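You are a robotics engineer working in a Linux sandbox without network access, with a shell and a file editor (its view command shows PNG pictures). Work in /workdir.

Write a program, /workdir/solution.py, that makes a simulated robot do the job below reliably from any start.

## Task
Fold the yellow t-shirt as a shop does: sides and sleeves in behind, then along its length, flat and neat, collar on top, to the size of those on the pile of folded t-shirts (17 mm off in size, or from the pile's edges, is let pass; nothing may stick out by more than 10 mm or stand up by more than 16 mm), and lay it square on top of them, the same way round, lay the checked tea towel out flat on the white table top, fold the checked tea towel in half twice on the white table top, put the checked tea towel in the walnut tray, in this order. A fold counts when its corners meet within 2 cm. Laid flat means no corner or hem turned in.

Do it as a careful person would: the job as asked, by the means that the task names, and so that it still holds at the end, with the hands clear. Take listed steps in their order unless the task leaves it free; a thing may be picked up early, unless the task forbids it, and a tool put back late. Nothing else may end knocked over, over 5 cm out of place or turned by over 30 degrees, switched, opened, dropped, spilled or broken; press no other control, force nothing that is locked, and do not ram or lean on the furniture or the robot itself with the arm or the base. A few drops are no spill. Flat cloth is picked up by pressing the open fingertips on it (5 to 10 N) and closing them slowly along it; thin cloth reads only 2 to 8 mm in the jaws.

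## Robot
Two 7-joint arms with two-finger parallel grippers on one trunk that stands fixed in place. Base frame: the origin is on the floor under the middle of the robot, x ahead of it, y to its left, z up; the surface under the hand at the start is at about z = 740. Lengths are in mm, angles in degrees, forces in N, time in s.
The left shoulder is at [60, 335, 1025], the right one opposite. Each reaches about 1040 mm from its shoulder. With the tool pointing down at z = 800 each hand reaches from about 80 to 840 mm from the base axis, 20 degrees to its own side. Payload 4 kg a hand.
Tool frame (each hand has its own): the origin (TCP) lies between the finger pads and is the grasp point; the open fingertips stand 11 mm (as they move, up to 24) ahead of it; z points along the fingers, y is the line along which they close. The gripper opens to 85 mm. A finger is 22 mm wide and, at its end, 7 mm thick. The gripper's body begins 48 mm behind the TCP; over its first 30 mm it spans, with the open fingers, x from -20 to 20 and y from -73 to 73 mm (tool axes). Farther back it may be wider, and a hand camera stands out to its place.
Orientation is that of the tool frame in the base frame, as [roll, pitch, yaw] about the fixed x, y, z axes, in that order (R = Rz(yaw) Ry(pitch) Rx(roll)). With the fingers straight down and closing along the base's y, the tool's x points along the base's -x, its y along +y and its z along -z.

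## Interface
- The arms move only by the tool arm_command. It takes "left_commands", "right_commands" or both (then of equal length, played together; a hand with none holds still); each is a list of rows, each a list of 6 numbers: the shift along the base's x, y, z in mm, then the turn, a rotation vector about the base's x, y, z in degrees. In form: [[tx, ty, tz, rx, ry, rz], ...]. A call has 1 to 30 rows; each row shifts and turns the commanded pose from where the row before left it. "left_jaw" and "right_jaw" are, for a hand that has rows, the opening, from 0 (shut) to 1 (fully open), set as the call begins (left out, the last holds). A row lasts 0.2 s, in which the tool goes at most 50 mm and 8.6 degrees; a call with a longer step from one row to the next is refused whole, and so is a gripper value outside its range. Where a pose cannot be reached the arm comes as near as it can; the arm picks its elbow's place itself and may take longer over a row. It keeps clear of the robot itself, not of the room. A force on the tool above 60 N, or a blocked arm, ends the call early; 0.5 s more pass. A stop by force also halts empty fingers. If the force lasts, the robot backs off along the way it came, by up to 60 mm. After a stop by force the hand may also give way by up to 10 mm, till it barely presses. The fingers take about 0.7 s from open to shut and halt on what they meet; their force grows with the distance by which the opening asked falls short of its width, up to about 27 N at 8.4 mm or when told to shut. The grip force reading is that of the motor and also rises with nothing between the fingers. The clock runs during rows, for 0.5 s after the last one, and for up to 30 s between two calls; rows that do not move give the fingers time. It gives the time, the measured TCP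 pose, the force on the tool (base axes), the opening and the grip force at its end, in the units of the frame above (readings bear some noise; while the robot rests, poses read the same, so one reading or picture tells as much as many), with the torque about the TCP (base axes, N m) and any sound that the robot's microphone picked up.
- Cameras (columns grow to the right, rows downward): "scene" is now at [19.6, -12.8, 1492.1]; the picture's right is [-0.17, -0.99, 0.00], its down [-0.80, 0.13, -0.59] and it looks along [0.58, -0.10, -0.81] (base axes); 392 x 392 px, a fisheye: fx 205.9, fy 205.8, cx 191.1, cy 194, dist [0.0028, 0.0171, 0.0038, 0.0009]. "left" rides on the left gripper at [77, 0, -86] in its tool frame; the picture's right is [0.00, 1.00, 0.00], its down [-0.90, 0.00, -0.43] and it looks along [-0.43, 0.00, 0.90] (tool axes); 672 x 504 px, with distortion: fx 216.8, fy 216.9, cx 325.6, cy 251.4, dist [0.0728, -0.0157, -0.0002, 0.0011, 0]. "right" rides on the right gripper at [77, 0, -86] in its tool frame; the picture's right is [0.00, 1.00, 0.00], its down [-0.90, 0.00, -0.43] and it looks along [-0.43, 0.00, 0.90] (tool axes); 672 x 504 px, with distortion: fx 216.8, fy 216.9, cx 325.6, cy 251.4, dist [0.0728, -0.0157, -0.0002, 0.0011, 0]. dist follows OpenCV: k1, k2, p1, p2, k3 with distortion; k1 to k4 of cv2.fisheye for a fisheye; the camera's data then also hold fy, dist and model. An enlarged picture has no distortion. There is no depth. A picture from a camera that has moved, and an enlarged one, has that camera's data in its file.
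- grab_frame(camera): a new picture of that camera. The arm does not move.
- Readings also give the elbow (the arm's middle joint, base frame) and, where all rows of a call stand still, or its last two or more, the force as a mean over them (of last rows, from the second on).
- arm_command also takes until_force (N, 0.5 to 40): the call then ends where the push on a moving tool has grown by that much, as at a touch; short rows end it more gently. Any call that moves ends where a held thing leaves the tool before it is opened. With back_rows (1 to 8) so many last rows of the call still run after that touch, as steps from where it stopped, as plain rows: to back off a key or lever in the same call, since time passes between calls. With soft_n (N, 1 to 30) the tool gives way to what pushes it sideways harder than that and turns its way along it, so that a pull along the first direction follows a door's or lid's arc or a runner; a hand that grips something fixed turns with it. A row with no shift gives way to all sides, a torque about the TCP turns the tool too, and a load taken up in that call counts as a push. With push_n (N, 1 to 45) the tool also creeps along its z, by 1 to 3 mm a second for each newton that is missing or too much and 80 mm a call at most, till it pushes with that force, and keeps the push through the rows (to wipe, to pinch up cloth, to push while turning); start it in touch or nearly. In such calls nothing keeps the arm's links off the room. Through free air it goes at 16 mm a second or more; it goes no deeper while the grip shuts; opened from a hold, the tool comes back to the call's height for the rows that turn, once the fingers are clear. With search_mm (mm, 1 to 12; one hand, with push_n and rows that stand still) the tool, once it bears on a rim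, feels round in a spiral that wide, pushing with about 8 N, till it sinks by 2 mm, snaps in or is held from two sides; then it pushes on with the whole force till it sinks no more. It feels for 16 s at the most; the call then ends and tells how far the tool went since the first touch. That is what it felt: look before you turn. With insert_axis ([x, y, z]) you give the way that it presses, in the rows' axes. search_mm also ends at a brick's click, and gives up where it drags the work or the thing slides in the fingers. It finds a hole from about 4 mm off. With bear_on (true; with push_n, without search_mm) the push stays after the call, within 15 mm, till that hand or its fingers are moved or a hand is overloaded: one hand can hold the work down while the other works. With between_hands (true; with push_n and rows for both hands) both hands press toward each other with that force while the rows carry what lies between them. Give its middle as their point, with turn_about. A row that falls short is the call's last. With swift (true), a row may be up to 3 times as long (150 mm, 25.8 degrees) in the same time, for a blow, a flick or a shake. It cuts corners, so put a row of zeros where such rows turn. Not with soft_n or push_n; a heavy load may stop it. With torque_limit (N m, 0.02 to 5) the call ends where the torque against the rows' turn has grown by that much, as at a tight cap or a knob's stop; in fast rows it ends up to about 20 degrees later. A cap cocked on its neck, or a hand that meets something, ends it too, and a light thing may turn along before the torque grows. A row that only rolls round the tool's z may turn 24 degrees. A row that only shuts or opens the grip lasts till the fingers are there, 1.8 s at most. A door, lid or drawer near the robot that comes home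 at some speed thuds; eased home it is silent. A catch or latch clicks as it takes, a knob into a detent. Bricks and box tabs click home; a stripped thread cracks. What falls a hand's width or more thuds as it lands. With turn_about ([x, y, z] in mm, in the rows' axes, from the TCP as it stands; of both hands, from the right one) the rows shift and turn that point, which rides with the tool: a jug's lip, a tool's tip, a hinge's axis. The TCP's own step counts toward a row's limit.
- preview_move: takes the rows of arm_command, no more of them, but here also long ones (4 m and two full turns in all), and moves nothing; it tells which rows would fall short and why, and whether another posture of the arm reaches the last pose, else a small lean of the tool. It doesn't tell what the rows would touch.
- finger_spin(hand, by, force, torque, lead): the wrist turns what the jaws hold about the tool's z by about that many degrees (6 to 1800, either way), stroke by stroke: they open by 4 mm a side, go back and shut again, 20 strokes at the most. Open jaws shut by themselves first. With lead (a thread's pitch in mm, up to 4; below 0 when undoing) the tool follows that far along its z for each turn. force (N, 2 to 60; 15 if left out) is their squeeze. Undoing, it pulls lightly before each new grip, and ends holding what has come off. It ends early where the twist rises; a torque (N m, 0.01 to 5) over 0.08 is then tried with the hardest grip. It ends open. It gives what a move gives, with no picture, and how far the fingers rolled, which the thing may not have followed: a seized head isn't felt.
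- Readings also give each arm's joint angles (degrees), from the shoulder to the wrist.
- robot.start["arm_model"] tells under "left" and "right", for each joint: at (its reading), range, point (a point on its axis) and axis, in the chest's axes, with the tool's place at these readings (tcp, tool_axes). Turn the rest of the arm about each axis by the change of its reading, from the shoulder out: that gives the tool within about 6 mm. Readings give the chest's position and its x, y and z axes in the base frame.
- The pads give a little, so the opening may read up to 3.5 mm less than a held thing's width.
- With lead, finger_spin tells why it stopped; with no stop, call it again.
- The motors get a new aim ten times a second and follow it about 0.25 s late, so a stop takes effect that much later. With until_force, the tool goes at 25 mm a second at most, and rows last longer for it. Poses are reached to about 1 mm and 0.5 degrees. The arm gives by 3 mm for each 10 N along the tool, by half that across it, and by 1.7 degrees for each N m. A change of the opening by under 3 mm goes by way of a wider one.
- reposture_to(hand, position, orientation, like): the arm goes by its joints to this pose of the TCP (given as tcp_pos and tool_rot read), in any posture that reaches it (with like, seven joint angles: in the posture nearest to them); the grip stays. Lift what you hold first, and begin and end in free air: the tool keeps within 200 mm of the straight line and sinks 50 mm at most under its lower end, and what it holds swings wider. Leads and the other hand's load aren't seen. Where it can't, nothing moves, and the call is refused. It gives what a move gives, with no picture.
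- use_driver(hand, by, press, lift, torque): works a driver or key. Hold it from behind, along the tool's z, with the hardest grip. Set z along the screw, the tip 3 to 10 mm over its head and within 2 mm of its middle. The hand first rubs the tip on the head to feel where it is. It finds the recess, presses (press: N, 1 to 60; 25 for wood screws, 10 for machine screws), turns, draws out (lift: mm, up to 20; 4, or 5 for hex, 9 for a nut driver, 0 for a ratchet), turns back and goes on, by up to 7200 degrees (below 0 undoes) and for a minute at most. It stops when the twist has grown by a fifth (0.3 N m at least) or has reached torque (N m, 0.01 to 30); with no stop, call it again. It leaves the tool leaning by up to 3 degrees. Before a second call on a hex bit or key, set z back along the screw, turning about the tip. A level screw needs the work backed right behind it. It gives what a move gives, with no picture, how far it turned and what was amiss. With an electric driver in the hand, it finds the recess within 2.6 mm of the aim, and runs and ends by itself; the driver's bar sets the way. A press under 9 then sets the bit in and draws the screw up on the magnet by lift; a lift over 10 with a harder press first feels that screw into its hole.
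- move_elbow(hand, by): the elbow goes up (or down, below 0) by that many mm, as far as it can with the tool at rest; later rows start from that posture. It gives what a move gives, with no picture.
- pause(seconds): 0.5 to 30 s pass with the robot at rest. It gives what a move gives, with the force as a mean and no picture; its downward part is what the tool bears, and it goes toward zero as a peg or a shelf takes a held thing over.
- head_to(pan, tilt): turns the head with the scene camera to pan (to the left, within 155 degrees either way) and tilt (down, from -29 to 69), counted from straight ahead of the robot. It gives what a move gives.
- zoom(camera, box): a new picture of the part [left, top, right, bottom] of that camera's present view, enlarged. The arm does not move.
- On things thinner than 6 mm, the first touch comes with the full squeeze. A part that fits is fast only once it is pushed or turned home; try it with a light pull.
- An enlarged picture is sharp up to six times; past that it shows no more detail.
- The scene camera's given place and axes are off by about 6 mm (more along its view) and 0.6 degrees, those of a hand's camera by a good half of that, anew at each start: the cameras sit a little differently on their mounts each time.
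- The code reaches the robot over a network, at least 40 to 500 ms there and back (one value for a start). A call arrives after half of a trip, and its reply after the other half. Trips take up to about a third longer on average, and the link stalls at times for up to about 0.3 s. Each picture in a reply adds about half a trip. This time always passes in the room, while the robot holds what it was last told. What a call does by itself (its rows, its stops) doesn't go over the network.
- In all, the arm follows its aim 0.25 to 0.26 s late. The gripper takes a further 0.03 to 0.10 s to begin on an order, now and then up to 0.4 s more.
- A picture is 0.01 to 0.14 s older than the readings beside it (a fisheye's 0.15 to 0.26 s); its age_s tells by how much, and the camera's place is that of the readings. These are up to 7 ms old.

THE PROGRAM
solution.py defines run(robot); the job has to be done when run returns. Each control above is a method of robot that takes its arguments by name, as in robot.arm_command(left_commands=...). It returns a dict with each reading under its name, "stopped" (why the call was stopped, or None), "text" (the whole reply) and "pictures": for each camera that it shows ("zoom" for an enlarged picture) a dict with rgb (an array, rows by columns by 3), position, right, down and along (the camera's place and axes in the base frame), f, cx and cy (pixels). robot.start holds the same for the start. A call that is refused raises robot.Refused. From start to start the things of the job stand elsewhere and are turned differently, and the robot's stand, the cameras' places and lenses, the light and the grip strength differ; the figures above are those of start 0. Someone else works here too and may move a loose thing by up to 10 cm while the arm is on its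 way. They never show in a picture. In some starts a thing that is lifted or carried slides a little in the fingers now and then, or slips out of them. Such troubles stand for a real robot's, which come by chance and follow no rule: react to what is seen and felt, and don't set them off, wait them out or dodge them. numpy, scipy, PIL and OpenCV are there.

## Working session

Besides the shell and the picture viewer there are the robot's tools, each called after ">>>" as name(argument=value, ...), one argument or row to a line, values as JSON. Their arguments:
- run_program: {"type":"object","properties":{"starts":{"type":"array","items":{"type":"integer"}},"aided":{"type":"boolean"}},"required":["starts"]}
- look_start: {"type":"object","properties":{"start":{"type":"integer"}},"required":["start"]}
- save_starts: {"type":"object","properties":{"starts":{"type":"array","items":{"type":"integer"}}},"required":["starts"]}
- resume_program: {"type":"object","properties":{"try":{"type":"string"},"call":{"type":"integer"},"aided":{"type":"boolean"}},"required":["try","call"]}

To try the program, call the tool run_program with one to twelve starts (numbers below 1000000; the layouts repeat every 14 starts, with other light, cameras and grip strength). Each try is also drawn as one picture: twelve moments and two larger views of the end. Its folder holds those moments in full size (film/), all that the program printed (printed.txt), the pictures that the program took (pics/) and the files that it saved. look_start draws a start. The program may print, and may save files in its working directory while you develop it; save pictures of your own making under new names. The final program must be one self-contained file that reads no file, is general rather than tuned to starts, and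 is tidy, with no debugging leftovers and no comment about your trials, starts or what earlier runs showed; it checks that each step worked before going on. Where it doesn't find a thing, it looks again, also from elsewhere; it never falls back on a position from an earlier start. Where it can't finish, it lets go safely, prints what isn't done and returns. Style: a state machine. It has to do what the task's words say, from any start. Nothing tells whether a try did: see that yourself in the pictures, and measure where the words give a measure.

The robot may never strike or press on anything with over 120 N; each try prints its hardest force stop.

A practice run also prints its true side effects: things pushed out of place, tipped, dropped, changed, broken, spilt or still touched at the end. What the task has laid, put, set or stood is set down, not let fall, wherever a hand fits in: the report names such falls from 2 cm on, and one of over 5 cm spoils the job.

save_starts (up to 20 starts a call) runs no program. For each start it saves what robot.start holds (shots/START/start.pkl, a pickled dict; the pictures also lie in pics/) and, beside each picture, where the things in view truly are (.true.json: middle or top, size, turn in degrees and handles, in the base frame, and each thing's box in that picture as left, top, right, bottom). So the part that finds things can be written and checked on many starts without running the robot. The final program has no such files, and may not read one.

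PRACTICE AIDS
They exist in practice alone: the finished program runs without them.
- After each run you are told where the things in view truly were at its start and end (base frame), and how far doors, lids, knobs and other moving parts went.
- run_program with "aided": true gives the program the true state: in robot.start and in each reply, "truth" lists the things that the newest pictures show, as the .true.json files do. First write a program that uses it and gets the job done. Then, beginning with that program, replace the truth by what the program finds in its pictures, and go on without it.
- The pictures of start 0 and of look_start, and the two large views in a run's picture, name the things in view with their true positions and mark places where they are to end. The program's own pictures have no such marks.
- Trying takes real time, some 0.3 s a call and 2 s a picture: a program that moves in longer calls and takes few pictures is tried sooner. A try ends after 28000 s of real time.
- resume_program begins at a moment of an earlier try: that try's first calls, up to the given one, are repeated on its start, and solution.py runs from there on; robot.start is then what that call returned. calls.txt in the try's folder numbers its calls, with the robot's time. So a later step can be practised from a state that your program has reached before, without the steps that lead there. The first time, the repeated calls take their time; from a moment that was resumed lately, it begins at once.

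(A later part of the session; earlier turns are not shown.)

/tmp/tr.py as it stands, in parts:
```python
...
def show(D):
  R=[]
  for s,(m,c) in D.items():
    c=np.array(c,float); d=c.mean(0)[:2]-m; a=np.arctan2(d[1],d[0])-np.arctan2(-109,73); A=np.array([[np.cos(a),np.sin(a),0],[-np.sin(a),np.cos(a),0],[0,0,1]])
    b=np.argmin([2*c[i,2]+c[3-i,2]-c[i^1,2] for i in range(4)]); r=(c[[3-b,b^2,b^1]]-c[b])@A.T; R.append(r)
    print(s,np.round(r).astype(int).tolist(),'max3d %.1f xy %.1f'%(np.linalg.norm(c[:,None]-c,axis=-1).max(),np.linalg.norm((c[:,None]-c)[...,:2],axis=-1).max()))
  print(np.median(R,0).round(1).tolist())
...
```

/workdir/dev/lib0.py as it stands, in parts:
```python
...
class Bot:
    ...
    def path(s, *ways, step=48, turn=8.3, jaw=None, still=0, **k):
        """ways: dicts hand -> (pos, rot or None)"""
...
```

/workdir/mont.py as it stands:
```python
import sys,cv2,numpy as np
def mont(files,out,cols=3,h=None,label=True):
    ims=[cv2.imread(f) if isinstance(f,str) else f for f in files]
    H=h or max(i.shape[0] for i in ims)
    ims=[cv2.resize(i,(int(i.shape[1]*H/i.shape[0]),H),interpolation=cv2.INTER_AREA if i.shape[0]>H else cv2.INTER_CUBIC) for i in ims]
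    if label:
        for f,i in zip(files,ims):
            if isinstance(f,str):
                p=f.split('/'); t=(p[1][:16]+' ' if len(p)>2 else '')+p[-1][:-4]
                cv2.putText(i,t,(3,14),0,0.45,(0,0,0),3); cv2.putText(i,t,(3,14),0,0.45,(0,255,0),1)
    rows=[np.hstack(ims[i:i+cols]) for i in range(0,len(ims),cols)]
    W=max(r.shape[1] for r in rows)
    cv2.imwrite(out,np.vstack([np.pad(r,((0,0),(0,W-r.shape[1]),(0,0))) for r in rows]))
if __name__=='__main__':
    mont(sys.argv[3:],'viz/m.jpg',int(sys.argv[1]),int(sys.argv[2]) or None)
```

>>> run_program(
  starts=[344,345,346,347,348,349,350,351,352,353,354,355],
)

```text
start 344: the program ran to its end; ended at 810 s after 456 calls; force stops 0; side effects: none; picture: runs/036_start344/film.png
truly, at the start (base frame, mm): yellow t-shirt middle [787.0, 250.0, 773.0], its own corners (two of the hem, then the upper outer ends) [[760.0, 159.0, 742.0], [688.0, 320.0, 745.0], [762.0, 314.0, 741.0], [796.0, 231.0, 741.0]], the middle of its top edge [784.0, 317.0, 742.0], 18% lying open; checked tea towel middle [509.0, 303.0, 759.0], its own corners [[443.0, 346.0, 741.0], [424.0, 243.0, 773.0], [615.0, 311.0, 741.0], [603.0, 406.0, 741.0]], 20% lying open; white table top top [699.0, -90.0, 740.0], turned 90.0 degrees; linen tray top [760.0, -308.0, 746.0], turned 77.0 degrees
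truly, at the end (base frame, mm): yellow t-shirt middle [505.0, -519.0, 793.0], its own corners (two of the hem, then the upper outer ends) [[437.0, -439.0, 790.0], [550.0, -435.0, 786.0], [467.0, -482.0, 793.0], [531.0, -479.0, 787.0]], the middle of its top edge [495.0, -402.0, 783.0], 31% lying open; checked tea towel middle [750.0, -302.0, 750.0], its own corners [[799.0, -417.0, 750.0], [801.0, -417.0, 748.0], [797.0, -421.0, 747.0], [793.0, -417.0, 756.0]], 26% lying open; white table top top [699.0, -90.0, 740.0], turned 90.0 degrees; linen tray top [758.0, -306.0, 746.0], turned 78.0 degrees; folded blue t-shirt middle [504.0, -507.0, 771.0], turned 3.0 degrees; domed nut middle [359.0, 595.0, 751.0], turned -90.0 degrees; nylon collar middle [424.0, 585.0, 745.0], turned -90.0 degrees; folded green t-shirt middle [507.0, -499.0, 750.0], turned 2.0 degrees; thumb nut middle [359.0, 660.0, 746.0], turned -90.0 degrees; grind wheel middle [424.0, 660.0, 746.0], turned -90.0 degrees; long brass spacer middle [569.0, 608.0, 773.0], turned -90.0 degrees; iron bridge middle [489.0, 660.0, 748.0], turned -90.0 degrees; thumb nut middle [359.0, 720.0, 746.0], turned -90.0 degrees; long brass spacer middle [569.0, 658.0, 773.0], turned -90.0 degrees; burr spindle middle [569.0, 710.0, 820.0], turned -90.0 degrees; coil spring middle [424.0, 730.0, 748.0], turned -90.0 degrees
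The job is done.

start 345: the program ran to its end; ended at 830 s after 436 calls; force stops 0; side effects: none; picture: runs/036_start345/film.png
truly, at the start (base frame, mm): yellow t-shirt middle [785.0, 367.0, 773.0], its own corners (two of the hem, then the upper outer ends) [[745.0, 281.0, 742.0], [699.0, 452.0, 745.0], [771.0, 434.0, 741.0], [791.0, 346.0, 741.0]], the middle of its top edge [793.0, 434.0, 742.0], 18% lying open; checked tea towel middle [487.0, 364.0, 759.0], its own corners [[434.0, 378.0, 741.0], [409.0, 295.0, 760.0], [585.0, 378.0, 741.0], [564.0, 489.0, 741.0]], 20% lying open; white table top top [699.0, -40.0, 740.0], turned 90.0 degrees; linen tray top [684.0, -15.0, 746.0], turned 107.0 degrees; long brass spacer middle [569.0, 658.0, 773.0], turned -90.0 degrees; nylon collar middle [424.0, 635.0, 745.0], turned -90.0 degrees; long brass spacer middle [569.0, 708.0, 773.0], turned -90.0 degrees; walnut tray middle [684.0, -15.0, 755.0], turned 107.0 degrees; domed nut middle [359.0, 645.0, 751.0], turned -90.0 degrees; folded blue t-shirt middle [579.0, -348.0, 771.0], turned 13.0 degrees; pin block middle [569.0, 710.0, 752.0], turned -90.0 degrees; iron bridge middle [489.0, 710.0, 748.0], turned -90.0 degrees; folded green t-shirt middle [578.0, -335.0, 750.0], turned 11.0 degrees; burr spindle middle [569.0, 760.0, 820.0], turned -90.0 degrees; grind wheel middle [424.0, 710.0, 746.0], turned -90.0 degrees
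truly, at the end (base frame, mm): yellow t-shirt middle [591.0, -358.0, 792.0], its own corners (two of the hem, then the upper outer ends) [[528.0, -284.0, 788.0], [624.0, -262.0, 785.0], [536.0, -330.0, 795.0], [621.0, -302.0, 788.0]], the middle of its top edge [556.0, -244.0, 783.0], 30% lying open; checked tea towel middle [679.0, -16.0, 751.0], its own corners [[777.0, -94.0, 747.0], [774.0, -96.0, 757.0], [777.0, -96.0, 756.0], [778.0, -94.0, 748.0]], 26% lying open; white table top top [699.0, -40.0, 740.0], turned 90.0 degrees; linen tray top [683.0, -14.0, 746.0], turned 107.0 degrees; domed nut middle [359.0, 645.0, 751.0], turned -90.0 degrees; nylon collar middle [424.0, 635.0, 745.0], turned -90.0 degrees; thumb nut middle [359.0, 710.0, 746.0], turned -90.0 degrees; grind wheel middle [424.0, 710.0, 746.0], turned -90.0 degrees; long brass spacer middle [569.0, 658.0, 773.0], turned -90.0 degrees; iron bridge middle [489.0, 710.0, 748.0], turned -90.0 degrees; long brass spacer middle [569.0, 708.0, 773.0], turned -90.0 degrees; folded blue t-shirt middle [585.0, -345.0, 771.0], turned 15.0 degrees; thumb nut middle [359.0, 770.0, 746.0], turned -90.0 degrees; burr spindle middle [569.0, 760.0, 820.0], turned -90.0 degrees; coil spring middle [424.0, 780.0, 748.0], turned -90.0 degrees; pin block middle [569.0, 710.0, 752.0], turned -90.0 degrees
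The job is done.

start 346: the program ran to its end; ended at 1301 s after 649 calls; force stops 0; side effects: none; picture: runs/036_start346/film.png
truly, at the start (base frame, mm): yellow t-shirt middle [787.0, 184.0, 773.0], its own corners (two of the hem, then the upper outer ends) [[732.0, 106.0, 742.0], [716.0, 282.0, 745.0], [784.0, 252.0, 741.0], [789.0, 162.0, 741.0]], the middle of its top edge [806.0, 248.0, 742.0], 19% lying open; checked tea towel middle [515.0, 209.0, 759.0], its own corners [[477.0, 230.0, 741.0], [399.0, 187.0, 755.0], [622.0, 153.0, 741.0], [654.0, 277.0, 741.0]], 23% lying open; white table top top [699.0, -190.0, 740.0], turned 90.0 degrees; linen tray top [558.0, -193.0, 746.0], turned 8.0 degrees; walnut tray middle [558.0, -193.0, 755.0], turned 8.0 degrees; nylon collar middle [424.0, 485.0, 745.0], turned -90.0 degrees; long brass spacer middle [569.0, 508.0, 773.0], turned -90.0 degrees; domed nut middle [359.0, 495.0, 751.0], turned -90.0 degrees; long brass spacer middle [569.0, 558.0, 773.0], turned -90.0 degrees; iron bridge middle [489.0, 560.0, 748.0], turned -90.0 degrees; grind wheel middle [424.0, 560.0, 746.0], turned -90.0 degrees; pin block middle [569.0, 560.0, 752.0], turned -90.0 degrees; burr spindle middle [569.0, 610.0, 820.0], turned -90.0 degrees; thumb nut middle [359.0, 560.0, 746.0], turned -90.0 degrees
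truly, at the end (base frame, mm): yellow t-shirt middle [578.0, -568.0, 793.0], its own corners (two of the hem, then the upper outer ends) [[507.0, -496.0, 790.0], [580.0, -472.0, 787.0], [515.0, -552.0, 795.0], [602.0, -523.0, 789.0]], the middle of its top edge [537.0, -462.0, 783.0], 29% lying open; checked tea towel middle [576.0, -179.0, 757.0], its own corners [[591.0, -200.0, 747.0], [565.0, -173.0, 772.0], [469.0, -261.0, 755.0], [468.0, -277.0, 749.0]], 25% lying open; white table top top [699.0, -190.0, 740.0], turned 90.0 degrees; linen tray top [556.0, -195.0, 746.0], turned -172.0 degrees; domed nut middle [359.0, 495.0, 751.0], turned -90.0 degrees; thumb nut middle [359.0, 560.0, 746.0], turned -90.0 degrees; nylon collar middle [424.0, 485.0, 745.0], turned -90.0 degrees; grind wheel middle [424.0, 560.0, 746.0], turned -90.0 degrees; thumb nut middle [359.0, 620.0, 746.0], turned -90.0 degrees; iron bridge middle [489.0, 560.0, 748.0], turned -90.0 degrees; coil spring middle [424.0, 630.0, 748.0], turned -90.0 degrees; burr spindle middle [569.0, 610.0, 820.0], turned -90.0 degrees; long brass spacer middle [569.0, 508.0, 773.0], turned -90.0 degrees; long brass spacer middle [569.0, 558.0, 773.0], turned -90.0 degrees; folded blue t-shirt middle [565.0, -550.0, 771.0], turned 20.0 degrees; pin block middle [569.0, 560.0, 752.0], turned -90.0 degrees
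The towel's fold is not neat; doing it again.
The job is done.

start 347: the program ran to its end; ended at 840 s after 457 calls; force stops 0; side effects: none; picture: runs/036_start347/film.png
truly, at the start (base frame, mm): yellow t-shirt middle [773.0, 509.0, 773.0], its own corners (two of the hem, then the upper outer ends) [[725.0, 428.0, 742.0], [695.0, 602.0, 745.0], [765.0, 577.0, 741.0], [777.0, 488.0, 741.0]], the middle of its top edge [787.0, 575.0, 742.0], 18% lying open; checked tea towel middle [486.0, 433.0, 760.0], its own corners [[441.0, 463.0, 741.0], [382.0, 403.0, 765.0], [561.0, 391.0, 741.0], [590.0, 528.0, 741.0]], 23% lying open; white table top top [699.0, 110.0, 740.0], turned 90.0 degrees; linen tray top [739.0, -219.0, 746.0], turned 90.0 degrees; folded blue t-shirt middle [475.0, -215.0, 771.0], turned 2.0 degrees; nylon collar middle [424.0, 785.0, 745.0], turned -90.0 degrees; long brass spacer middle [569.0, 808.0, 773.0], turned -90.0 degrees; folded green t-shirt middle [481.0, -204.0, 750.0], turned 0.0 degrees; domed nut middle [359.0, 795.0, 751.0], turned -90.0 degrees; long brass spacer middle [569.0, 858.0, 773.0], turned -90.0 degrees; iron bridge middle [489.0, 860.0, 748.0], turned -90.0 degrees; grind wheel middle [424.0, 860.0, 746.0], turned -90.0 degrees; thumb nut middle [359.0, 860.0, 746.0], turned -90.0 degrees; burr spindle middle [569.0, 910.0, 820.0], turned -90.0 degrees; pin block middle [569.0, 860.0, 752.0], turned -90.0 degrees; coil spring middle [424.0, 930.0, 748.0], turned -90.0 degrees
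truly, at the end (base frame, mm): yellow t-shirt middle [480.0, -238.0, 792.0], its own corners (two of the hem, then the upper outer ends) [[409.0, -155.0, 790.0], [504.0, -152.0, 787.0], [436.0, -197.0, 792.0], [518.0, -201.0, 791.0]], the middle of its top edge [471.0, -123.0, 783.0], 30% lying open; checked tea towel middle [733.0, -222.0, 750.0], its own corners [[807.0, -325.0, 752.0], [805.0, -326.0, 755.0], [800.0, -324.0, 758.0], [805.0, -325.0, 750.0]], 26% lying open; white table top top [699.0, 110.0, 740.0], turned 90.0 degrees; linen tray top [739.0, -219.0, 746.0], turned 90.0 degrees; nylon collar middle [424.0, 785.0, 745.0], turned -90.0 degrees; domed nut middle [359.0, 795.0, 751.0], turned -90.0 degrees; folded blue t-shirt middle [477.0, -219.0, 771.0], turned 3.0 degrees; folded green t-shirt middle [479.0, -212.0, 750.0], turned 3.0 degrees; long brass spacer middle [569.0, 808.0, 773.0], turned -90.0 degrees; thumb nut middle [359.0, 860.0, 746.0], turned -90.0 degrees; grind wheel middle [424.0, 860.0, 746.0], turned -90.0 degrees
lift_towel: the right hand is empty
The job is done.

start 348: the program ran to its end; ended at 881 s after 454 calls; force stops 0; side effects: none; picture: runs/036_start348/film.png
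truly, at the start (base frame, mm): yellow t-shirt middle [780.0, 293.0, 773.0], its own corners (two of the hem, then the upper outer ends) [[734.0, 210.0, 742.0], [698.0, 383.0, 745.0], [769.0, 360.0, 741.0], [785.0, 272.0, 741.0]], the middle of its top edge [792.0, 359.0, 742.0], 19% lying open; checked tea towel middle [496.0, 272.0, 759.0], its own corners [[451.0, 271.0, 741.0], [400.0, 203.0, 761.0], [622.0, 287.0, 741.0], [526.0, 396.0, 741.0]], 22% lying open; white table top top [699.0, -90.0, 740.0], turned 90.0 degrees; linen tray top [755.0, -424.0, 746.0], turned -100.0 degrees
truly, at the end (base frame, mm): yellow t-shirt middle [491.0, -494.0, 793.0], its own corners (two of the hem, then the upper outer ends) [[419.0, -405.0, 792.0], [553.0, -405.0, 784.0], [444.0, -445.0, 796.0], [519.0, -456.0, 787.0]], the middle of its top edge [480.0, -379.0, 783.0], 31% lying open; checked tea towel middle [750.0, -420.0, 750.0], its own corners [[802.0, -532.0, 747.0], [798.0, -536.0, 754.0], [804.0, -535.0, 749.0], [806.0, -532.0, 748.0]], 26% lying open; white table top top [699.0, -90.0, 740.0], turned 90.0 degrees; linen tray top [758.0, -423.0, 746.0], turned -100.0 degrees; folded blue t-shirt middle [491.0, -485.0, 771.0], turned 0.0 degrees; domed nut middle [359.0, 595.0, 751.0], turned -90.0 degrees; nylon collar middle [424.0, 585.0, 745.0], turned -90.0 degrees; folded green t-shirt middle [499.0, -478.0, 750.0], turned -4.0 degrees; thumb nut middle [359.0, 660.0, 746.0], turned -90.0 degrees; grind wheel middle [424.0, 660.0, 746.0], turned -90.0 degrees; long brass spacer middle [569.0, 608.0, 773.0], turned -90.0 degrees; iron bridge middle [489.0, 660.0, 748.0], turned -90.0 degrees; long brass spacer middle [569.0, 658.0, 773.0], turned -90.0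 degrees; thumb nut middle [359.0, 720.0, 746.0], turned -90.0 degrees; burr spindle middle [569.0, 710.0, 820.0], turned -90.0 degrees; coil spring middle [424.0, 730.0, 748.0], turned -90.0 degrees
The job is done.

start 349: the program ran to its end; ended at 1318 s after 645 calls; force stops 0; side effects: none; picture: runs/036_start349/film.png
truly, at the start (base frame, mm): yellow t-shirt middle [793.0, 504.0, 773.0], its own corners (two of the hem, then the upper outer ends) [[744.0, 423.0, 742.0], [715.0, 598.0, 745.0], [786.0, 573.0, 741.0], [797.0, 483.0, 741.0]], the middle of its top edge [808.0, 570.0, 742.0], 18% lying open; checked tea towel middle [517.0, 422.0, 762.0], its own corners [[471.0, 445.0, 741.0], [418.0, 394.0, 769.0], [626.0, 414.0, 741.0], [596.0, 528.0, 742.0]], 20% lying open; white table top top [699.0, 110.0, 740.0], turned 90.0 degrees; linen tray top [640.0, 115.0, 746.0], turned -35.0 degrees; walnut tray middle [640.0, 115.0, 755.0], turned -35.0 degrees; nylon collar middle [424.0, 785.0, 745.0], turned -90.0 degrees; long brass spacer middle [569.0, 808.0, 773.0], turned -90.0 degrees; domed nut middle [359.0, 795.0, 751.0], turned -90.0 degrees; long brass spacer middle [569.0, 858.0, 773.0], turned -90.0 degrees; grind wheel middle [424.0, 860.0, 746.0], turned -90.0 degrees; iron bridge middle [489.0, 860.0, 748.0], turned -90.0 degrees; burr spindle middle [569.0, 910.0, 820.0], turned -90.0 degrees; thumb nut middle [359.0, 860.0, 746.0], turned -90.0 degrees; pin block middle [569.0, 860.0, 752.0], turned -90.0 degrees
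truly, at the end (base frame, mm): yellow t-shirt middle [577.0, -317.0, 793.0], its own corners (two of the hem, then the upper outer ends) [[514.0, -232.0, 793.0], [610.0, -222.0, 788.0], [528.0, -289.0, 794.0], [607.0, -277.0, 792.0]], the middle of its top edge [574.0, -205.0, 783.0], 29% lying open; checked tea towel middle [642.0, 101.0, 750.0], its own corners [[763.0, 84.0, 763.0], [765.0, 83.0, 747.0], [768.0, 89.0, 750.0], [766.0, 89.0, 752.0]], 26% lying open; white table top top [699.0, 110.0, 740.0], turned 90.0 degrees; linen tray top [638.0, 115.0, 746.0], turned -35.0 degrees; folded blue t-shirt middle [574.0, -303.0, 771.0], turned 6.0 degrees; nylon collar middle [424.0, 785.0, 745.0], turned -90.0 degrees; domed nut middle [359.0, 795.0, 751.0], turned -90.0 degrees; folded green t-shirt middle [578.0, -294.0, 750.0], turned 4.0 degrees; long brass spacer middle [569.0, 808.0, 773.0], turned -90.0 degrees; thumb nut middle [359.0, 860.0, 746.0], turned -90.0 degrees; grind wheel middle [424.0, 860.0, 746.0], turned -90.0 degrees
The job is done.

start 350: the program ran to its end; ended at 957 s after 528 calls; force stops 0; side effects: none; picture: runs/036_start350/film.png
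truly, at the start (base frame, mm): yellow t-shirt middle [770.0, 341.0, 773.0], its own corners (two of the hem, then the upper outer ends) [[714.0, 265.0, 742.0], [701.0, 441.0, 745.0], [769.0, 410.0, 741.0], [772.0, 320.0, 741.0]], the middle of its top edge [790.0, 405.0, 742.0], 18% lying open; checked tea towel middle [521.0, 357.0, 759.0], its own corners [[471.0, 359.0, 741.0], [431.0, 288.0, 762.0], [631.0, 350.0, 744.0], [615.0, 474.0, 741.0]], 22% lying open; white table top top [699.0, -40.0, 740.0], turned 90.0 degrees; linen tray top [647.0, -79.0, 746.0], turned 111.0 degrees; walnut tray middle [647.0, -79.0, 755.0], turned 111.0 degrees; nylon collar middle [424.0, 635.0, 745.0], turned -90.0 degrees; domed nut middle [359.0, 645.0, 751.0], turned -90.0 degrees
truly, at the end (base frame, mm): yellow t-shirt middle [619.0, -462.0, 793.0], its own corners (two of the hem, then the upper outer ends) [[534.0, -412.0, 792.0], [607.0, -367.0, 787.0], [570.0, -440.0, 792.0], [597.0, -443.0, 786.0]], the middle of its top edge [572.0, -356.0, 783.0], 29% lying open; checked tea towel middle [637.0, -85.0, 750.0], its own corners [[734.0, -163.0, 747.0], [737.0, -159.0, 755.0], [738.0, -162.0, 754.0], [738.0, -158.0, 750.0]], 26% lying open; white table top top [699.0, -40.0, 740.0], turned 90.0 degrees; linen tray top [645.0, -80.0, 746.0], turned 111.0 degrees; domed nut middle [359.0, 645.0, 751.0], turned -90.0 degrees; nylon collar middle [424.0, 635.0, 745.0], turned -90.0 degrees; thumb nut middle [359.0, 710.0, 746.0], turned -90.0 degrees; grind wheel middle [424.0, 710.0, 746.0], turned -90.0 degrees; long brass spacer middle [569.0, 658.0, 773.0], turned -90.0 degrees; folded blue t-shirt middle [611.0, -450.0, 771.0], turned 27.0 degrees; iron bridge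 middle [489.0, 710.0, 748.0], turned -90.0 degrees; long brass spacer middle [569.0, 708.0, 773.0], turned -90.0 degrees; folded green t-shirt middle [616.0, -442.0, 750.0], turned 24.0 degrees; thumb nut middle [359.0, 770.0, 746.0], turned -90.0 degrees; burr spindle middle [569.0, 760.0, 820.0], turned -90.0 degrees; coil spring middle [424.0, 780.0, 748.0], turned -90.0 degrees
lift_towel: the left hand is empty
The job is done.

start 351: the program ran to its end; ended at 1488 s after 806 calls; force stops 0; side effects: none; picture: runs/036_start351/film.png
truly, at the start (base frame, mm): yellow t-shirt middle [789.0, 308.0, 773.0], its own corners (two of the hem, then the upper outer ends) [[760.0, 218.0, 742.0], [692.0, 381.0, 745.0], [766.0, 373.0, 741.0], [798.0, 288.0, 741.0]], the middle of its top edge [788.0, 375.0, 742.0], 18% lying open; checked tea towel middle [507.0, 318.0, 759.0], its own corners [[465.0, 317.0, 741.0], [415.0, 255.0, 761.0], [617.0, 293.0, 741.0], [547.0, 455.0, 741.0]], 21% lying open; white table top top [699.0, -40.0, 740.0], turned 90.0 degrees; linen tray top [789.0, -297.0, 746.0], turned -3.0 degrees
truly, at the end (base frame, mm): yellow t-shirt middle [491.0, -418.0, 792.0], its own corners (two of the hem, then the upper outer ends) [[427.0, -326.0, 790.0], [524.0, -334.0, 788.0], [448.0, -377.0, 792.0], [518.0, -378.0, 788.0]], the middle of its top edge [476.0, -304.0, 783.0], 30% lying open; checked tea towel middle [785.0, -304.0, 751.0], its own corners [[894.0, -242.0, 752.0], [891.0, -236.0, 749.0], [891.0, -234.0, 747.0], [887.0, -248.0, 764.0]], 26% lying open; white table top top [699.0, -40.0, 740.0], turned 90.0 degrees; linen tray top [786.0, -298.0, 746.0], turned -4.0 degrees; folded blue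 t-shirt middle [484.0, -410.0, 771.0], turned 4.0 degrees; domed nut middle [359.0, 645.0, 751.0], turned -90.0 degrees; nylon collar middle [424.0, 635.0, 745.0], turned -90.0 degrees; folded green t-shirt middle [488.0, -402.0, 750.0], turned 3.0 degrees; thumb nut middle [359.0, 710.0, 746.0], turned -90.0 degrees; grind wheel middle [424.0, 710.0, 746.0], turned -90.0 degrees; long brass spacer middle [569.0, 658.0, 773.0], turned -90.0 degrees; iron bridge middle [489.0, 710.0, 748.0], turned -90.0 degrees; long brass spacer middle [569.0, 708.0, 773.0], turned -90.0 degrees; thumb nut middle [359.0, 770.0, 746.0], turned -90.0 degrees; burr spindle middle [569.0, 760.0, 820.0], turned -90.0 degrees; coil spring middle [424.0, 780.0, 748.0], turned -90.0 degrees
lift_towel: the left hand is empty
lift_towel: stopped in row 9 (left hand): the held thing left the tool; the commanded pose is now the measured one
lift_towel: stopped in row 13 (left hand): the held thing left the tool; the commanded pose is now the measured one
The job is done.

start 352: the program ran to its end; ended at 1564 s after 745 calls; force stops 0; side effects: none; picture: runs/036_start352/film.png
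truly, at the start (base frame, mm): yellow t-shirt middle [799.0, 521.0, 773.0], its own corners (two of the hem, then the upper outer ends) [[773.0, 430.0, 742.0], [699.0, 591.0, 745.0], [774.0, 585.0, 741.0], [808.0, 502.0, 741.0]], the middle of its top edge [796.0, 588.0, 742.0], 18% lying open; checked tea towel middle [511.0, 478.0, 761.0], its own corners [[471.0, 524.0, 741.0], [406.0, 459.0, 750.0], [619.0, 474.0, 741.0], [613.0, 565.0, 741.0]], 20% lying open; white table top top [699.0, 110.0, 740.0], turned 90.0 degrees; linen tray top [693.0, 42.0, 746.0], turned -161.0 degrees
truly, at the end (base frame, mm): yellow t-shirt middle [595.0, -294.0, 792.0], its own corners (two of the hem, then the upper outer ends) [[519.0, -222.0, 789.0], [609.0, -197.0, 786.0], [548.0, -271.0, 793.0], [627.0, -245.0, 791.0]], the middle of its top edge [563.0, -182.0, 783.0], 29% lying open; checked tea towel middle [685.0, 43.0, 750.0], its own corners [[607.0, -58.0, 748.0], [613.0, -59.0, 754.0], [604.0, -51.0, 759.0], [611.0, -58.0, 747.0]], 26% lying open; white table top top [699.0, 110.0, 740.0], turned 90.0 degrees; linen tray top [690.0, 40.0, 746.0], turned -160.0 degrees; nylon collar middle [424.0, 785.0, 745.0], turned -90.0 degrees; domed nut middle [359.0, 795.0, 751.0], turned -90.0 degrees; folded blue t-shirt middle [588.0, -281.0, 771.0], turned 15.0 degrees; folded green t-shirt middle [590.0, -273.0, 750.0], turned 14.0 degrees; long brass spacer middle [569.0, 808.0, 773.0], turned -90.0 degrees; thumb nut middle [359.0, 860.0, 746.0], turned -90.0 degrees; grind wheel middle [424.0, 860.0, 746.0], turned -90.0 degrees
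The towel's fold is not neat; doing it again.
The job is done.

start 353: the program ran to its end; ended at 774 s after 430 calls; force stops 0; side effects: none; picture: runs/036_start353/film.png
truly, at the start (base frame, mm): yellow t-shirt middle [796.0, 297.0, 773.0], its own corners (two of the hem, then the upper outer ends) [[748.0, 216.0, 742.0], [717.0, 390.0, 745.0], [787.0, 366.0, 741.0], [800.0, 276.0, 741.0]], the middle of its top edge [810.0, 363.0, 742.0], 18% lying open; checked tea towel middle [495.0, 273.0, 762.0], its own corners [[461.0, 291.0, 741.0], [395.0, 241.0, 761.0], [588.0, 250.0, 741.0], [592.0, 361.0, 741.0]], 19% lying open; white table top top [699.0, -90.0, 740.0], turned 90.0 degrees; linen tray top [769.0, -449.0, 746.0], turned -178.0 degrees; nylon collar middle [424.0, 585.0, 745.0], turned -90.0 degrees; domed nut middle [359.0, 595.0, 751.0], turned -90.0 degrees; long brass spacer middle [569.0, 608.0, 773.0], turned -90.0 degrees
truly, at the end (base frame, mm): yellow t-shirt middle [498.0, -467.0, 792.0], its own corners (two of the hem, then the upper outer ends) [[441.0, -378.0, 790.0], [540.0, -384.0, 788.0], [453.0, -431.0, 793.0], [521.0, -419.0, 788.0]], the middle of its top edge [483.0, -355.0, 784.0], 31% lying open; checked tea towel middle [766.0, -446.0, 749.0], its own corners [[663.0, -521.0, 750.0], [662.0, -521.0, 748.0], [664.0, -519.0, 747.0], [662.0, -514.0, 758.0]], 25% lying open; white table top top [699.0, -90.0, 740.0], turned 90.0 degrees; linen tray top [770.0, -451.0, 746.0], turned -178.0 degrees; folded blue t-shirt middle [494.0, -459.0, 771.0], turned 5.0 degrees; domed nut middle [359.0, 595.0, 751.0], turned -90.0 degrees; nylon collar middle [424.0, 585.0, 745.0], turned -90.0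 degrees; folded green t-shirt middle [497.0, -451.0, 750.0], turned 4.0 degrees; thumb nut middle [359.0, 660.0, 746.0], turned -90.0 degrees; grind wheel middle [424.0, 660.0, 746.0], turned -90.0 degrees; long brass spacer middle [569.0, 608.0, 773.0], turned -90.0 degrees; iron bridge middle [489.0, 660.0, 748.0], turned -90.0 degrees; long brass spacer middle [569.0, 658.0, 773.0], turned -90.0 degrees; thumb nut middle [359.0, 720.0, 746.0], turned -90.0 degrees; burr spindle middle [569.0, 710.0, 820.0], turned -90.0 degrees; coil spring middle [424.0, 730.0, 748.0], turned -90.0 degrees
The job is done.

start 354: the program ran to its end; ended at 1477 s after 817 calls; force stops 0; side effects: none; picture: runs/036_start354/film.png
truly, at the start (base frame, mm): yellow t-shirt middle [786.0, 136.0, 773.0], its own corners (two of the hem, then the upper outer ends) [[733.0, 57.0, 742.0], [713.0, 233.0, 745.0], [782.0, 204.0, 741.0], [788.0, 114.0, 741.0]], the middle of its top edge [803.0, 201.0, 742.0], 18% lying open; checked tea towel middle [478.0, 133.0, 760.0], its own corners [[434.0, 178.0, 741.0], [358.0, 125.0, 756.0], [552.0, 71.0, 741.0], [599.0, 195.0, 741.0]], 21% lying open; white table top top [699.0, -190.0, 740.0], turned 90.0 degrees; linen tray top [726.0, -250.0, 746.0], turned -151.0 degrees; walnut tray middle [726.0, -250.0, 755.0], turned -151.0 degrees; long brass spacer middle [569.0, 508.0, 773.0], turned -90.0 degrees; nylon collar middle [424.0, 485.0, 745.0], turned -90.0 degrees; domed nut middle [359.0, 495.0, 751.0], turned -90.0 degrees; long brass spacer middle [569.0, 558.0, 773.0], turned -90.0 degrees; iron bridge middle [489.0, 560.0, 748.0], turned -90.0 degrees
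truly, at the end (base frame, mm): yellow t-shirt middle [550.0, -592.0, 792.0], its own corners (two of the hem, then the upper outer ends) [[486.0, -517.0, 790.0], [583.0, -493.0, 786.0], [499.0, -568.0, 794.0], [576.0, -540.0, 787.0]], the middle of its top edge [516.0, -480.0, 783.0], 30% lying open; checked tea towel middle [721.0, -246.0, 750.0], its own corners [[661.0, -357.0, 752.0], [662.0, -359.0, 754.0], [661.0, -355.0, 756.0], [666.0, -359.0, 747.0]], 26% lying open; white table top top [699.0, -190.0, 740.0], turned 90.0 degrees; linen tray top [726.0, -252.0, 746.0], turned 28.0 degrees; domed nut middle [359.0, 495.0, 751.0], turned -90.0 degrees; thumb nut middle [359.0, 560.0, 746.0], turned -90.0 degrees; grind wheel middle [424.0, 560.0, 746.0], turned -90.0 degrees; nylon collar middle [424.0, 485.0, 745.0], turned -90.0 degrees; thumb nut middle [359.0, 620.0, 746.0], turned -90.0 degrees; coil spring middle [424.0, 630.0, 748.0], turned -90.0 degrees; iron bridge middle [489.0, 560.0, 748.0], turned -90.0 degrees; burr spindle middle [569.0, 610.0, 820.0], turned -90.0 degrees; folded blue t-shirt middle [544.0, -579.0, 771.0], turned 15.0 degrees; long brass spacer middle [569.0, 508.0, 773.0], turned -90.0 degrees; long brass spacer middle [569.0, 558.0, 773.0], turned -90.0 degrees; folded green t-shirt middle [546.0, -571.0, 750.0], turned 15.0 degrees
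lift_towel: stopped in row 18 (right hand): the held thing left the tool; the commanded pose is now the measured one
The towel's fold is not neat; doing it again.
lift_towel: the left hand is empty
The job is done.

start 355: the program ran to its end; ended at 1626 s after 846 calls; force stops 0; side effects: none; picture: runs/036_start355/film.png
truly, at the start (base frame, mm): yellow t-shirt middle [809.0, 328.0, 773.0], its own corners (two of the hem, then the upper outer ends) [[732.0, 272.0, 742.0], [773.0, 444.0, 745.0], [828.0, 394.0, 741.0], [804.0, 307.0, 741.0]], the middle of its top edge [848.0, 383.0, 742.0], 18% lying open; checked tea towel middle [486.0, 343.0, 762.0], its own corners [[451.0, 363.0, 741.0], [388.0, 308.0, 766.0], [594.0, 322.0, 741.0], [571.0, 429.0, 741.0]], 19% lying open; white table top top [699.0, -40.0, 740.0], turned 90.0 degrees; linen tray top [580.0, -39.0, 746.0], turned -69.0 degrees; nylon collar middle [424.0, 635.0, 745.0], turned -90.0 degrees; long brass spacer middle [569.0, 658.0, 773.0], turned -90.0 degrees; walnut tray middle [580.0, -39.0, 755.0], turned -69.0 degrees; domed nut middle [359.0, 645.0, 751.0], turned -90.0 degrees; long brass spacer middle [569.0, 708.0, 773.0], turned -90.0 degrees; iron bridge middle [489.0, 710.0, 748.0], turned -90.0 degrees; grind wheel middle [424.0, 710.0, 746.0], turned -90.0 degrees; burr spindle middle [569.0, 760.0, 820.0], turned -90.0 degrees; pin block middle [569.0, 710.0, 752.0], turned -90.0 degrees; thumb nut middle [359.0, 710.0, 746.0], turned -90.0 degrees; folded blue t-shirt middle [581.0, -371.0, 771.0], turned -2.0 degrees; coil spring middle [424.0, 780.0, 748.0], turned -90.0 degrees
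truly, at the end (base frame, mm): yellow t-shirt middle [596.0, -390.0, 792.0], its own corners (two of the hem, then the upper outer ends) [[554.0, -302.0, 790.0], [653.0, -303.0, 790.0], [555.0, -357.0, 794.0], [610.0, -359.0, 786.0]], the middle of its top edge [605.0, -270.0, 783.0], 29% lying open; checked tea towel middle [572.0, -43.0, 750.0], its own corners [[679.0, -110.0, 749.0], [676.0, -111.0, 753.0], [667.0, -120.0, 761.0], [675.0, -111.0, 747.0]], 27% lying open; white table top top [699.0, -40.0, 740.0], turned 90.0 degrees; linen tray top [578.0, -39.0, 746.0], turned -68.0 degrees; domed nut middle [359.0, 645.0, 751.0], turned -90.0 degrees; nylon collar middle [424.0, 635.0, 745.0], turned -90.0 degrees; thumb nut middle [359.0, 710.0, 746.0], turned -90.0 degrees; grind wheel middle [424.0, 710.0, 746.0], turned -90.0 degrees; long brass spacer middle [569.0, 658.0, 773.0], turned -90.0 degrees; iron bridge middle [489.0, 710.0, 748.0], turned -90.0 degrees; folded blue t-shirt middle [588.0, -374.0, 771.0], turned -1.0 degrees; long brass spacer middle [569.0, 708.0, 773.0], turned -90.0 degrees; thumb nut middle [359.0, 770.0, 746.0], turned -90.0 degrees; folded green t-shirt middle [597.0, -368.0, 750.0], turned -3.0 degrees; burr spindle middle [569.0, 760.0, 820.0], turned -90.0 degrees; coil spring middle [424.0, 780.0, 748.0], turned -90.0 degrees
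lift_towel: stopped in row 1 (left hand): the held thing left the tool; the commanded pose is now the measured one
lift_towel: stopped in row 12 (right hand): the held thing left the tool; the commanded pose is now the measured one
lift_towel: stopped in row 14 (left hand): the held thing left the tool; the commanded pose is now the measured one
The job is done.
```

```bash
cd /workdir; python3 - <<'E'
import sys; sys.path.insert(0,'/tmp')
from tr import show
show({344:((750,-302),[[799,-417,750],[801,-417,748],[797,-421,747],[793,-417,756]]),345:((679,-16),[[777,-94,747],[774,-96,757],[777,-96,756],[778,-94,748]]),347:((733,-222),[[807,-325,752],[805,-326,755],[800,-324,758],[805,-325,750]]),348:((750,-420),[[802,-532,747],[798,-536,754],[804,-535,749],[806,-532,748]]),349:((642,101),[[763,84,763],[765,83,747],[768,89,750],[766,89,752]]),350:((637,-85),[[734,-163,747],[737,-159,755],[738,-162,754],[738,-158,750]]),351:((785,-304),[[894,-242,752],[891,-236,749],[891,-234,747],[887,-248,764]]),352:((685,43),[[607,-58,748],[613,-59,754],[604,-51,759],[611,-58,747]]),353:((766,-446),[[663,-521,750],[662,-521,748],[664,-519,747],[662,-514,758]]),354:((721,-246),[[661,-357,752],[662,-359,754],[661,-355,756],[666,-359,747]]),355:((572,-43),[[679,-110,749],[676,-111,753],[667,-120,761],[675,-111,747]])})
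E
ls runs/036_start346 runs/036_start346/film; ls runs/036_start346/pics | grep png | tail -70 | tr '\n' ' '; ls -l --time-style=full-iso runs/036_start3*/calls.txt | cut -c30-; ls -l --time-style=full-iso runs/036_start346/pics | tail -2
```

```text
344 [[3, 5, 1], [1, 4, 3], [-5, 3, 9]] max3d 11.3 xy 8.0
345 [[1, 0, 1], [-1, -2, 9], [-3, -1, 10]] max3d 10.6 xy 4.5
347 [[2, 0, 2], [0, -1, 5], [-5, 1, 8]] max3d 9.5 xy 7.1
348 [[4, 1, 1], [2, -3, 2], [-3, -5, 7]] max3d 10.8 xy 8.9
349 [[7, 2, 3], [5, 3, 5], [-1, 2, 16]] max3d 16.2 xy 7.1
350 [[5, 3, 3], [4, 0, 7], [4, 3, 8]] max3d 9.4 xy 6.4
351 [[-2, 0, 2], [-8, -3, 5], [-14, 3, 17]] max3d 22.4 xy 14.6
352 [[-1, -4, 1], [2, 2, 7], [-9, -4, 12]] max3d 15.6 xy 12.0
353 [[2, -2, 1], [2, -1, 3], [-5, -2, 11]] max3d 12.2 xy 7.1
354 [[-4, -3, 5], [-2, -4, 7], [-6, -2, 9]] max3d 11.0 xy 6.4
355 [[4, -1, 2], [1, 0, 6], [-11, -5, 14]] max3d 19.7 xy 15.6
[[2.0, -0.1, 2.0], [1.2, -1.0, 5.0], [-5.0, -1.0, 10.0]]
runs/036_start346:
calls.txt
film
film.png
pics
printed.txt
solution.py

runs/036_start346/film:
00_0s.png
01_36s.png
02_85s.png
03_122s.png
04_202s.png
05_288s.png
06_457s.png
07_637s.png
08_789s.png
09_928s.png
10_1145s.png
11_1301s.png
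421_zoom.png 422_zoom.png 423_zoom.png 424_zoom.png 425_zoom.png 426_zoom.png 427_zoom.png 428_zoom.png 429_zoom.png 449_zoom.png 450_zoom.png 451_zoom.png 469_zoom.png 470_zoom.png 471_zoom.png 498_zoom.png 499_zoom.png 500_zoom.png 521_zoom.png 522_zoom.png 523_zoom.png 524_zoom.png 525_zoom.png 553_zoom.png 554_zoom.png 555_zoom.png 556_zoom.png 557_zoom.png 572_zoom.png 573_zoom.png 574_zoom.png 575_zoom.png 576_zoom.png 583_zoom.png 584_zoom.png 585_zoom.png 586_zoom.png 587_zoom.png 594_zoom.png 613_zoom.png 614_zoom.png 615_zoom.png 625_zoom.png 626_zoom.png 633_zoom.png 634_zoom.png 641_zoom.png 653_zoom.png 654_zoom.png 662_zoom.png 663_zoom.png 664_zoom.png 665_zoom.png 666_zoom.png 675_zoom.png 676_zoom.png 677_zoom.png 678_zoom.png 679_zoom.png 691_zoom.png 692_zoom.png 693_zoom.png 694_zoom.png 695_zoom.png 696_zoom.png 697_zoom.png 698_zoom.png 707_zoom.png 708_zoom.png 709_zoom.png 3 1970-01-01 00:00:00.000000000 +0000 runs/036_start344/calls.txt
1 1970-01-01 00:00:00.000000000 +0000 runs/036_start345/calls.txt
8 1970-01-01 00:00:00.000000000 +0000 runs/036_start346/calls.txt
8 1970-01-01 00:00:00.000000000 +0000 runs/036_start347/calls.txt
5 1970-01-01 00:00:00.000000000 +0000 runs/036_start348/calls.txt
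2 1970-01-01 00:00:00.000000000 +0000 runs/036_start349/calls.txt
0 1970-01-01 00:00:00.000000000 +0000 runs/036_start350/calls.txt
3 1970-01-01 00:00:00.000000000 +0000 runs/036_start351/calls.txt
6 1970-01-01 00:00:00.000000000 +0000 runs/036_start352/calls.txt
7 1970-01-01 00:00:00.000000000 +0000 runs/036_start353/calls.txt
1 1970-01-01 00:00:00.000000000 +0000 runs/036_start354/calls.txt
2 1970-01-01 00:00:00.000000000 +0000 runs/036_start355/calls.txt
-rw-r--r-- 1 agent agent    189 1970-01-01 00:00:00.000000000 +0000 709_zoom.json
-rw-r--r-- 1 agent agent 177853 1970-01-01 00:00:00.000000000 +0000 709_zoom.png
```

View /workdir/runs/036_start346/film.png

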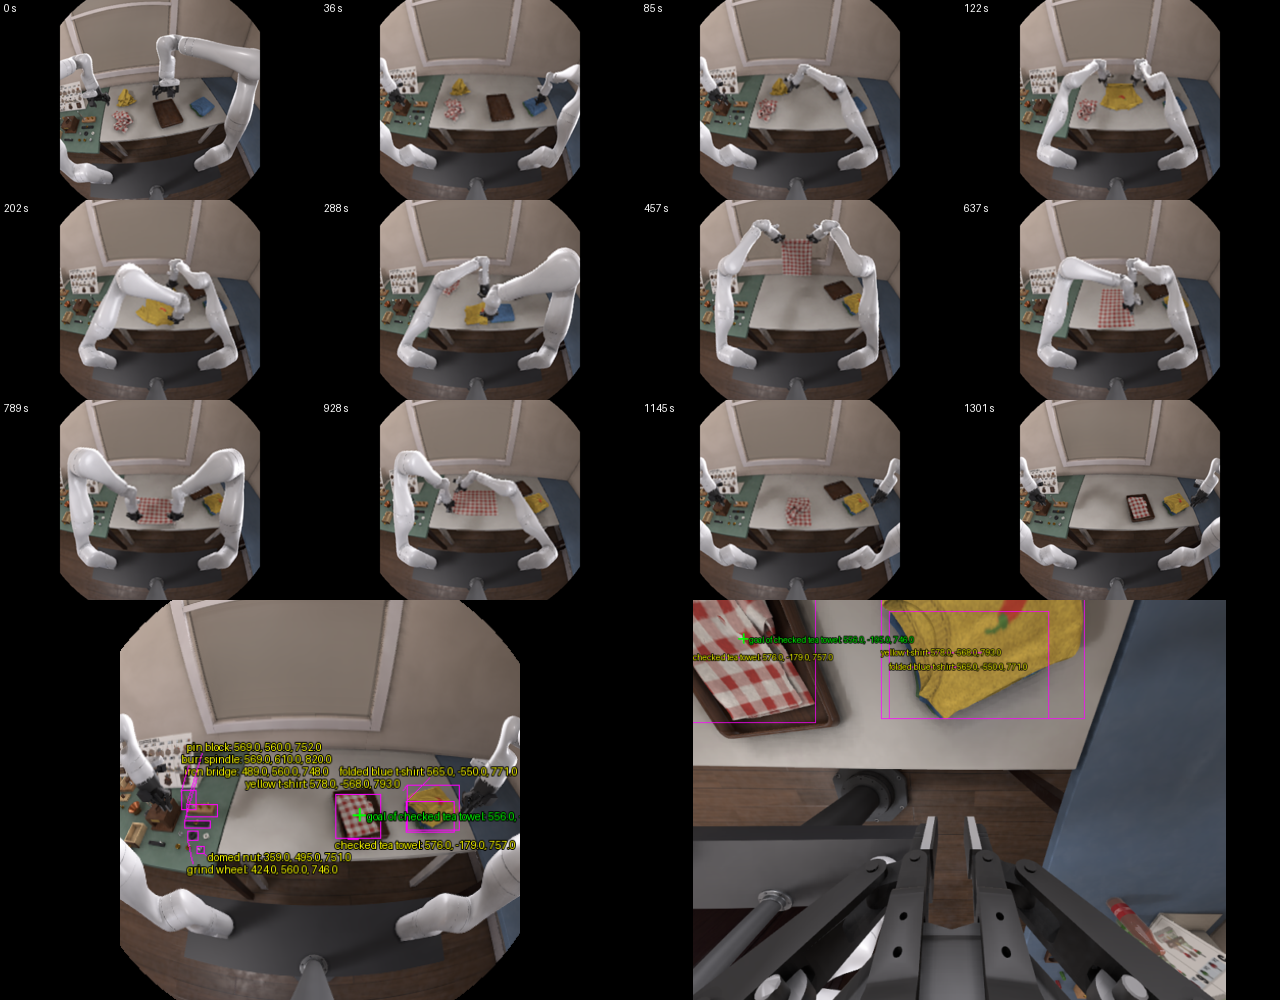

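```bash
cd /workdir; python3 mont.py 8 240 $(for n in 345 346 353 354 355 356 357 358 359 360 361 362 363 364 365 366 367 368 369 370 371 372 373 374 375 376 377 378 379 380 381 382 383 384 385 386 387 388 389 390 391 392 393 394 395 396 397 398 399 400 401 402 403 404 405 406 407 408 409 410 411 412 413 414 415 416 417 418 419 420 421 583 594 613 614 625 626 633 634 641 653 654 663 679 696 698; do f=runs/036_start346/pics/${n}_zoom.png; [ -f $f ] && echo $f; done)
```

```text
(no output)
```

View /workdir/viz/m.jpg

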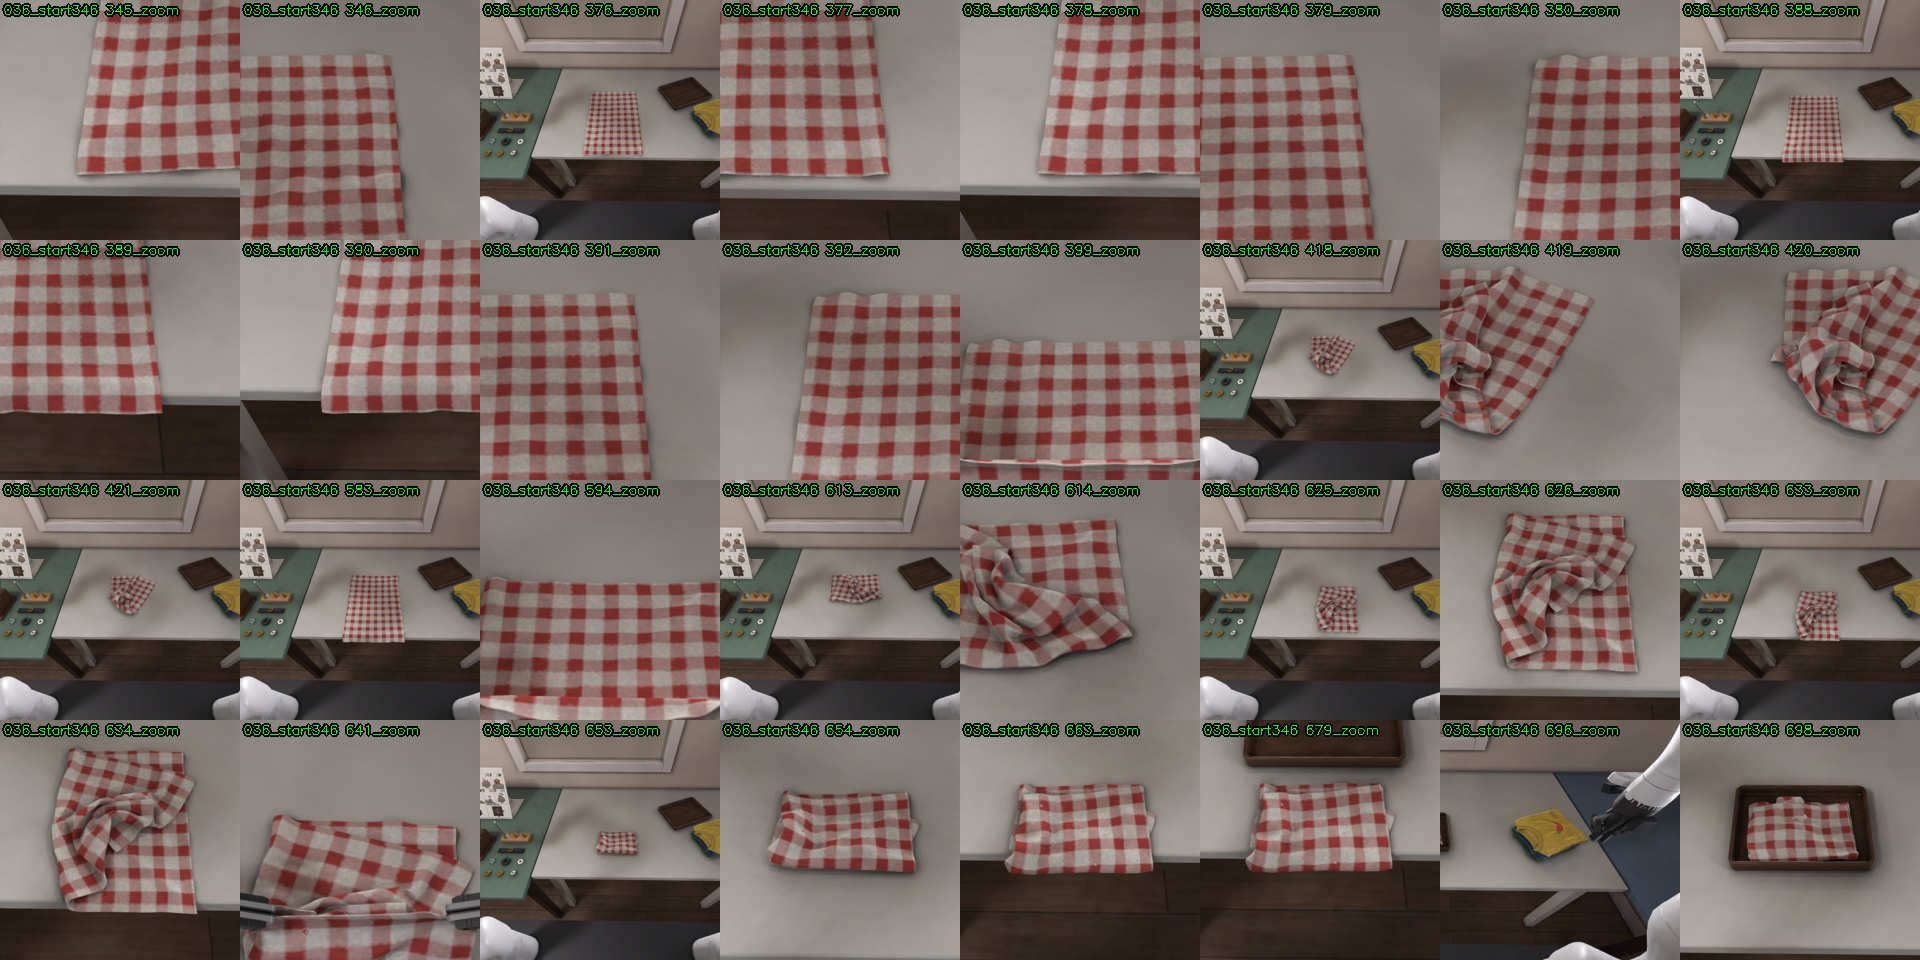

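```bash
cd /workdir; cat > /tmp/k.py <<'E'
import glob,json,sys,numpy as np
out=[]
for s in range(344,356):
    fs=sorted(glob.glob('runs/036_start%d/pics/*_zoom.png'%s)); n=[int(f.split('/')[-1][:3]) for f in fs]
    for i in range(1,len(n)-2):
        if n[i]-n[i-1]>4 and n[i+1]-n[i]>8: 
            out.append(fs[i+2]); print(s,n[i],n[i+1]-n[i],file=sys.stderr,end=' | ')
print(' '.join(out))
E
python3 mont.py 7 270 $(python3 /tmp/k.py)
```

```text
344 390 19 | 344 438 12 | 345 373 19 | 345 419 12 | 346 399 19 | 346 594 19 | 346 641 12 | 347 392 19 | 347 439 12 | 348 390 19 | 348 438 12 | 349 591 19 | 349 638 11 | 350 466 19 | 350 514 11 | 351 753 18 | 351 800 12 | 352 540 19 | 352 694 19 | 352 741 11 | 353 365 19 | 353 411 12 | 354 399 19 | 354 763 19 | 354 810 13 | 355 797 19 | 355 842 12 | 
```

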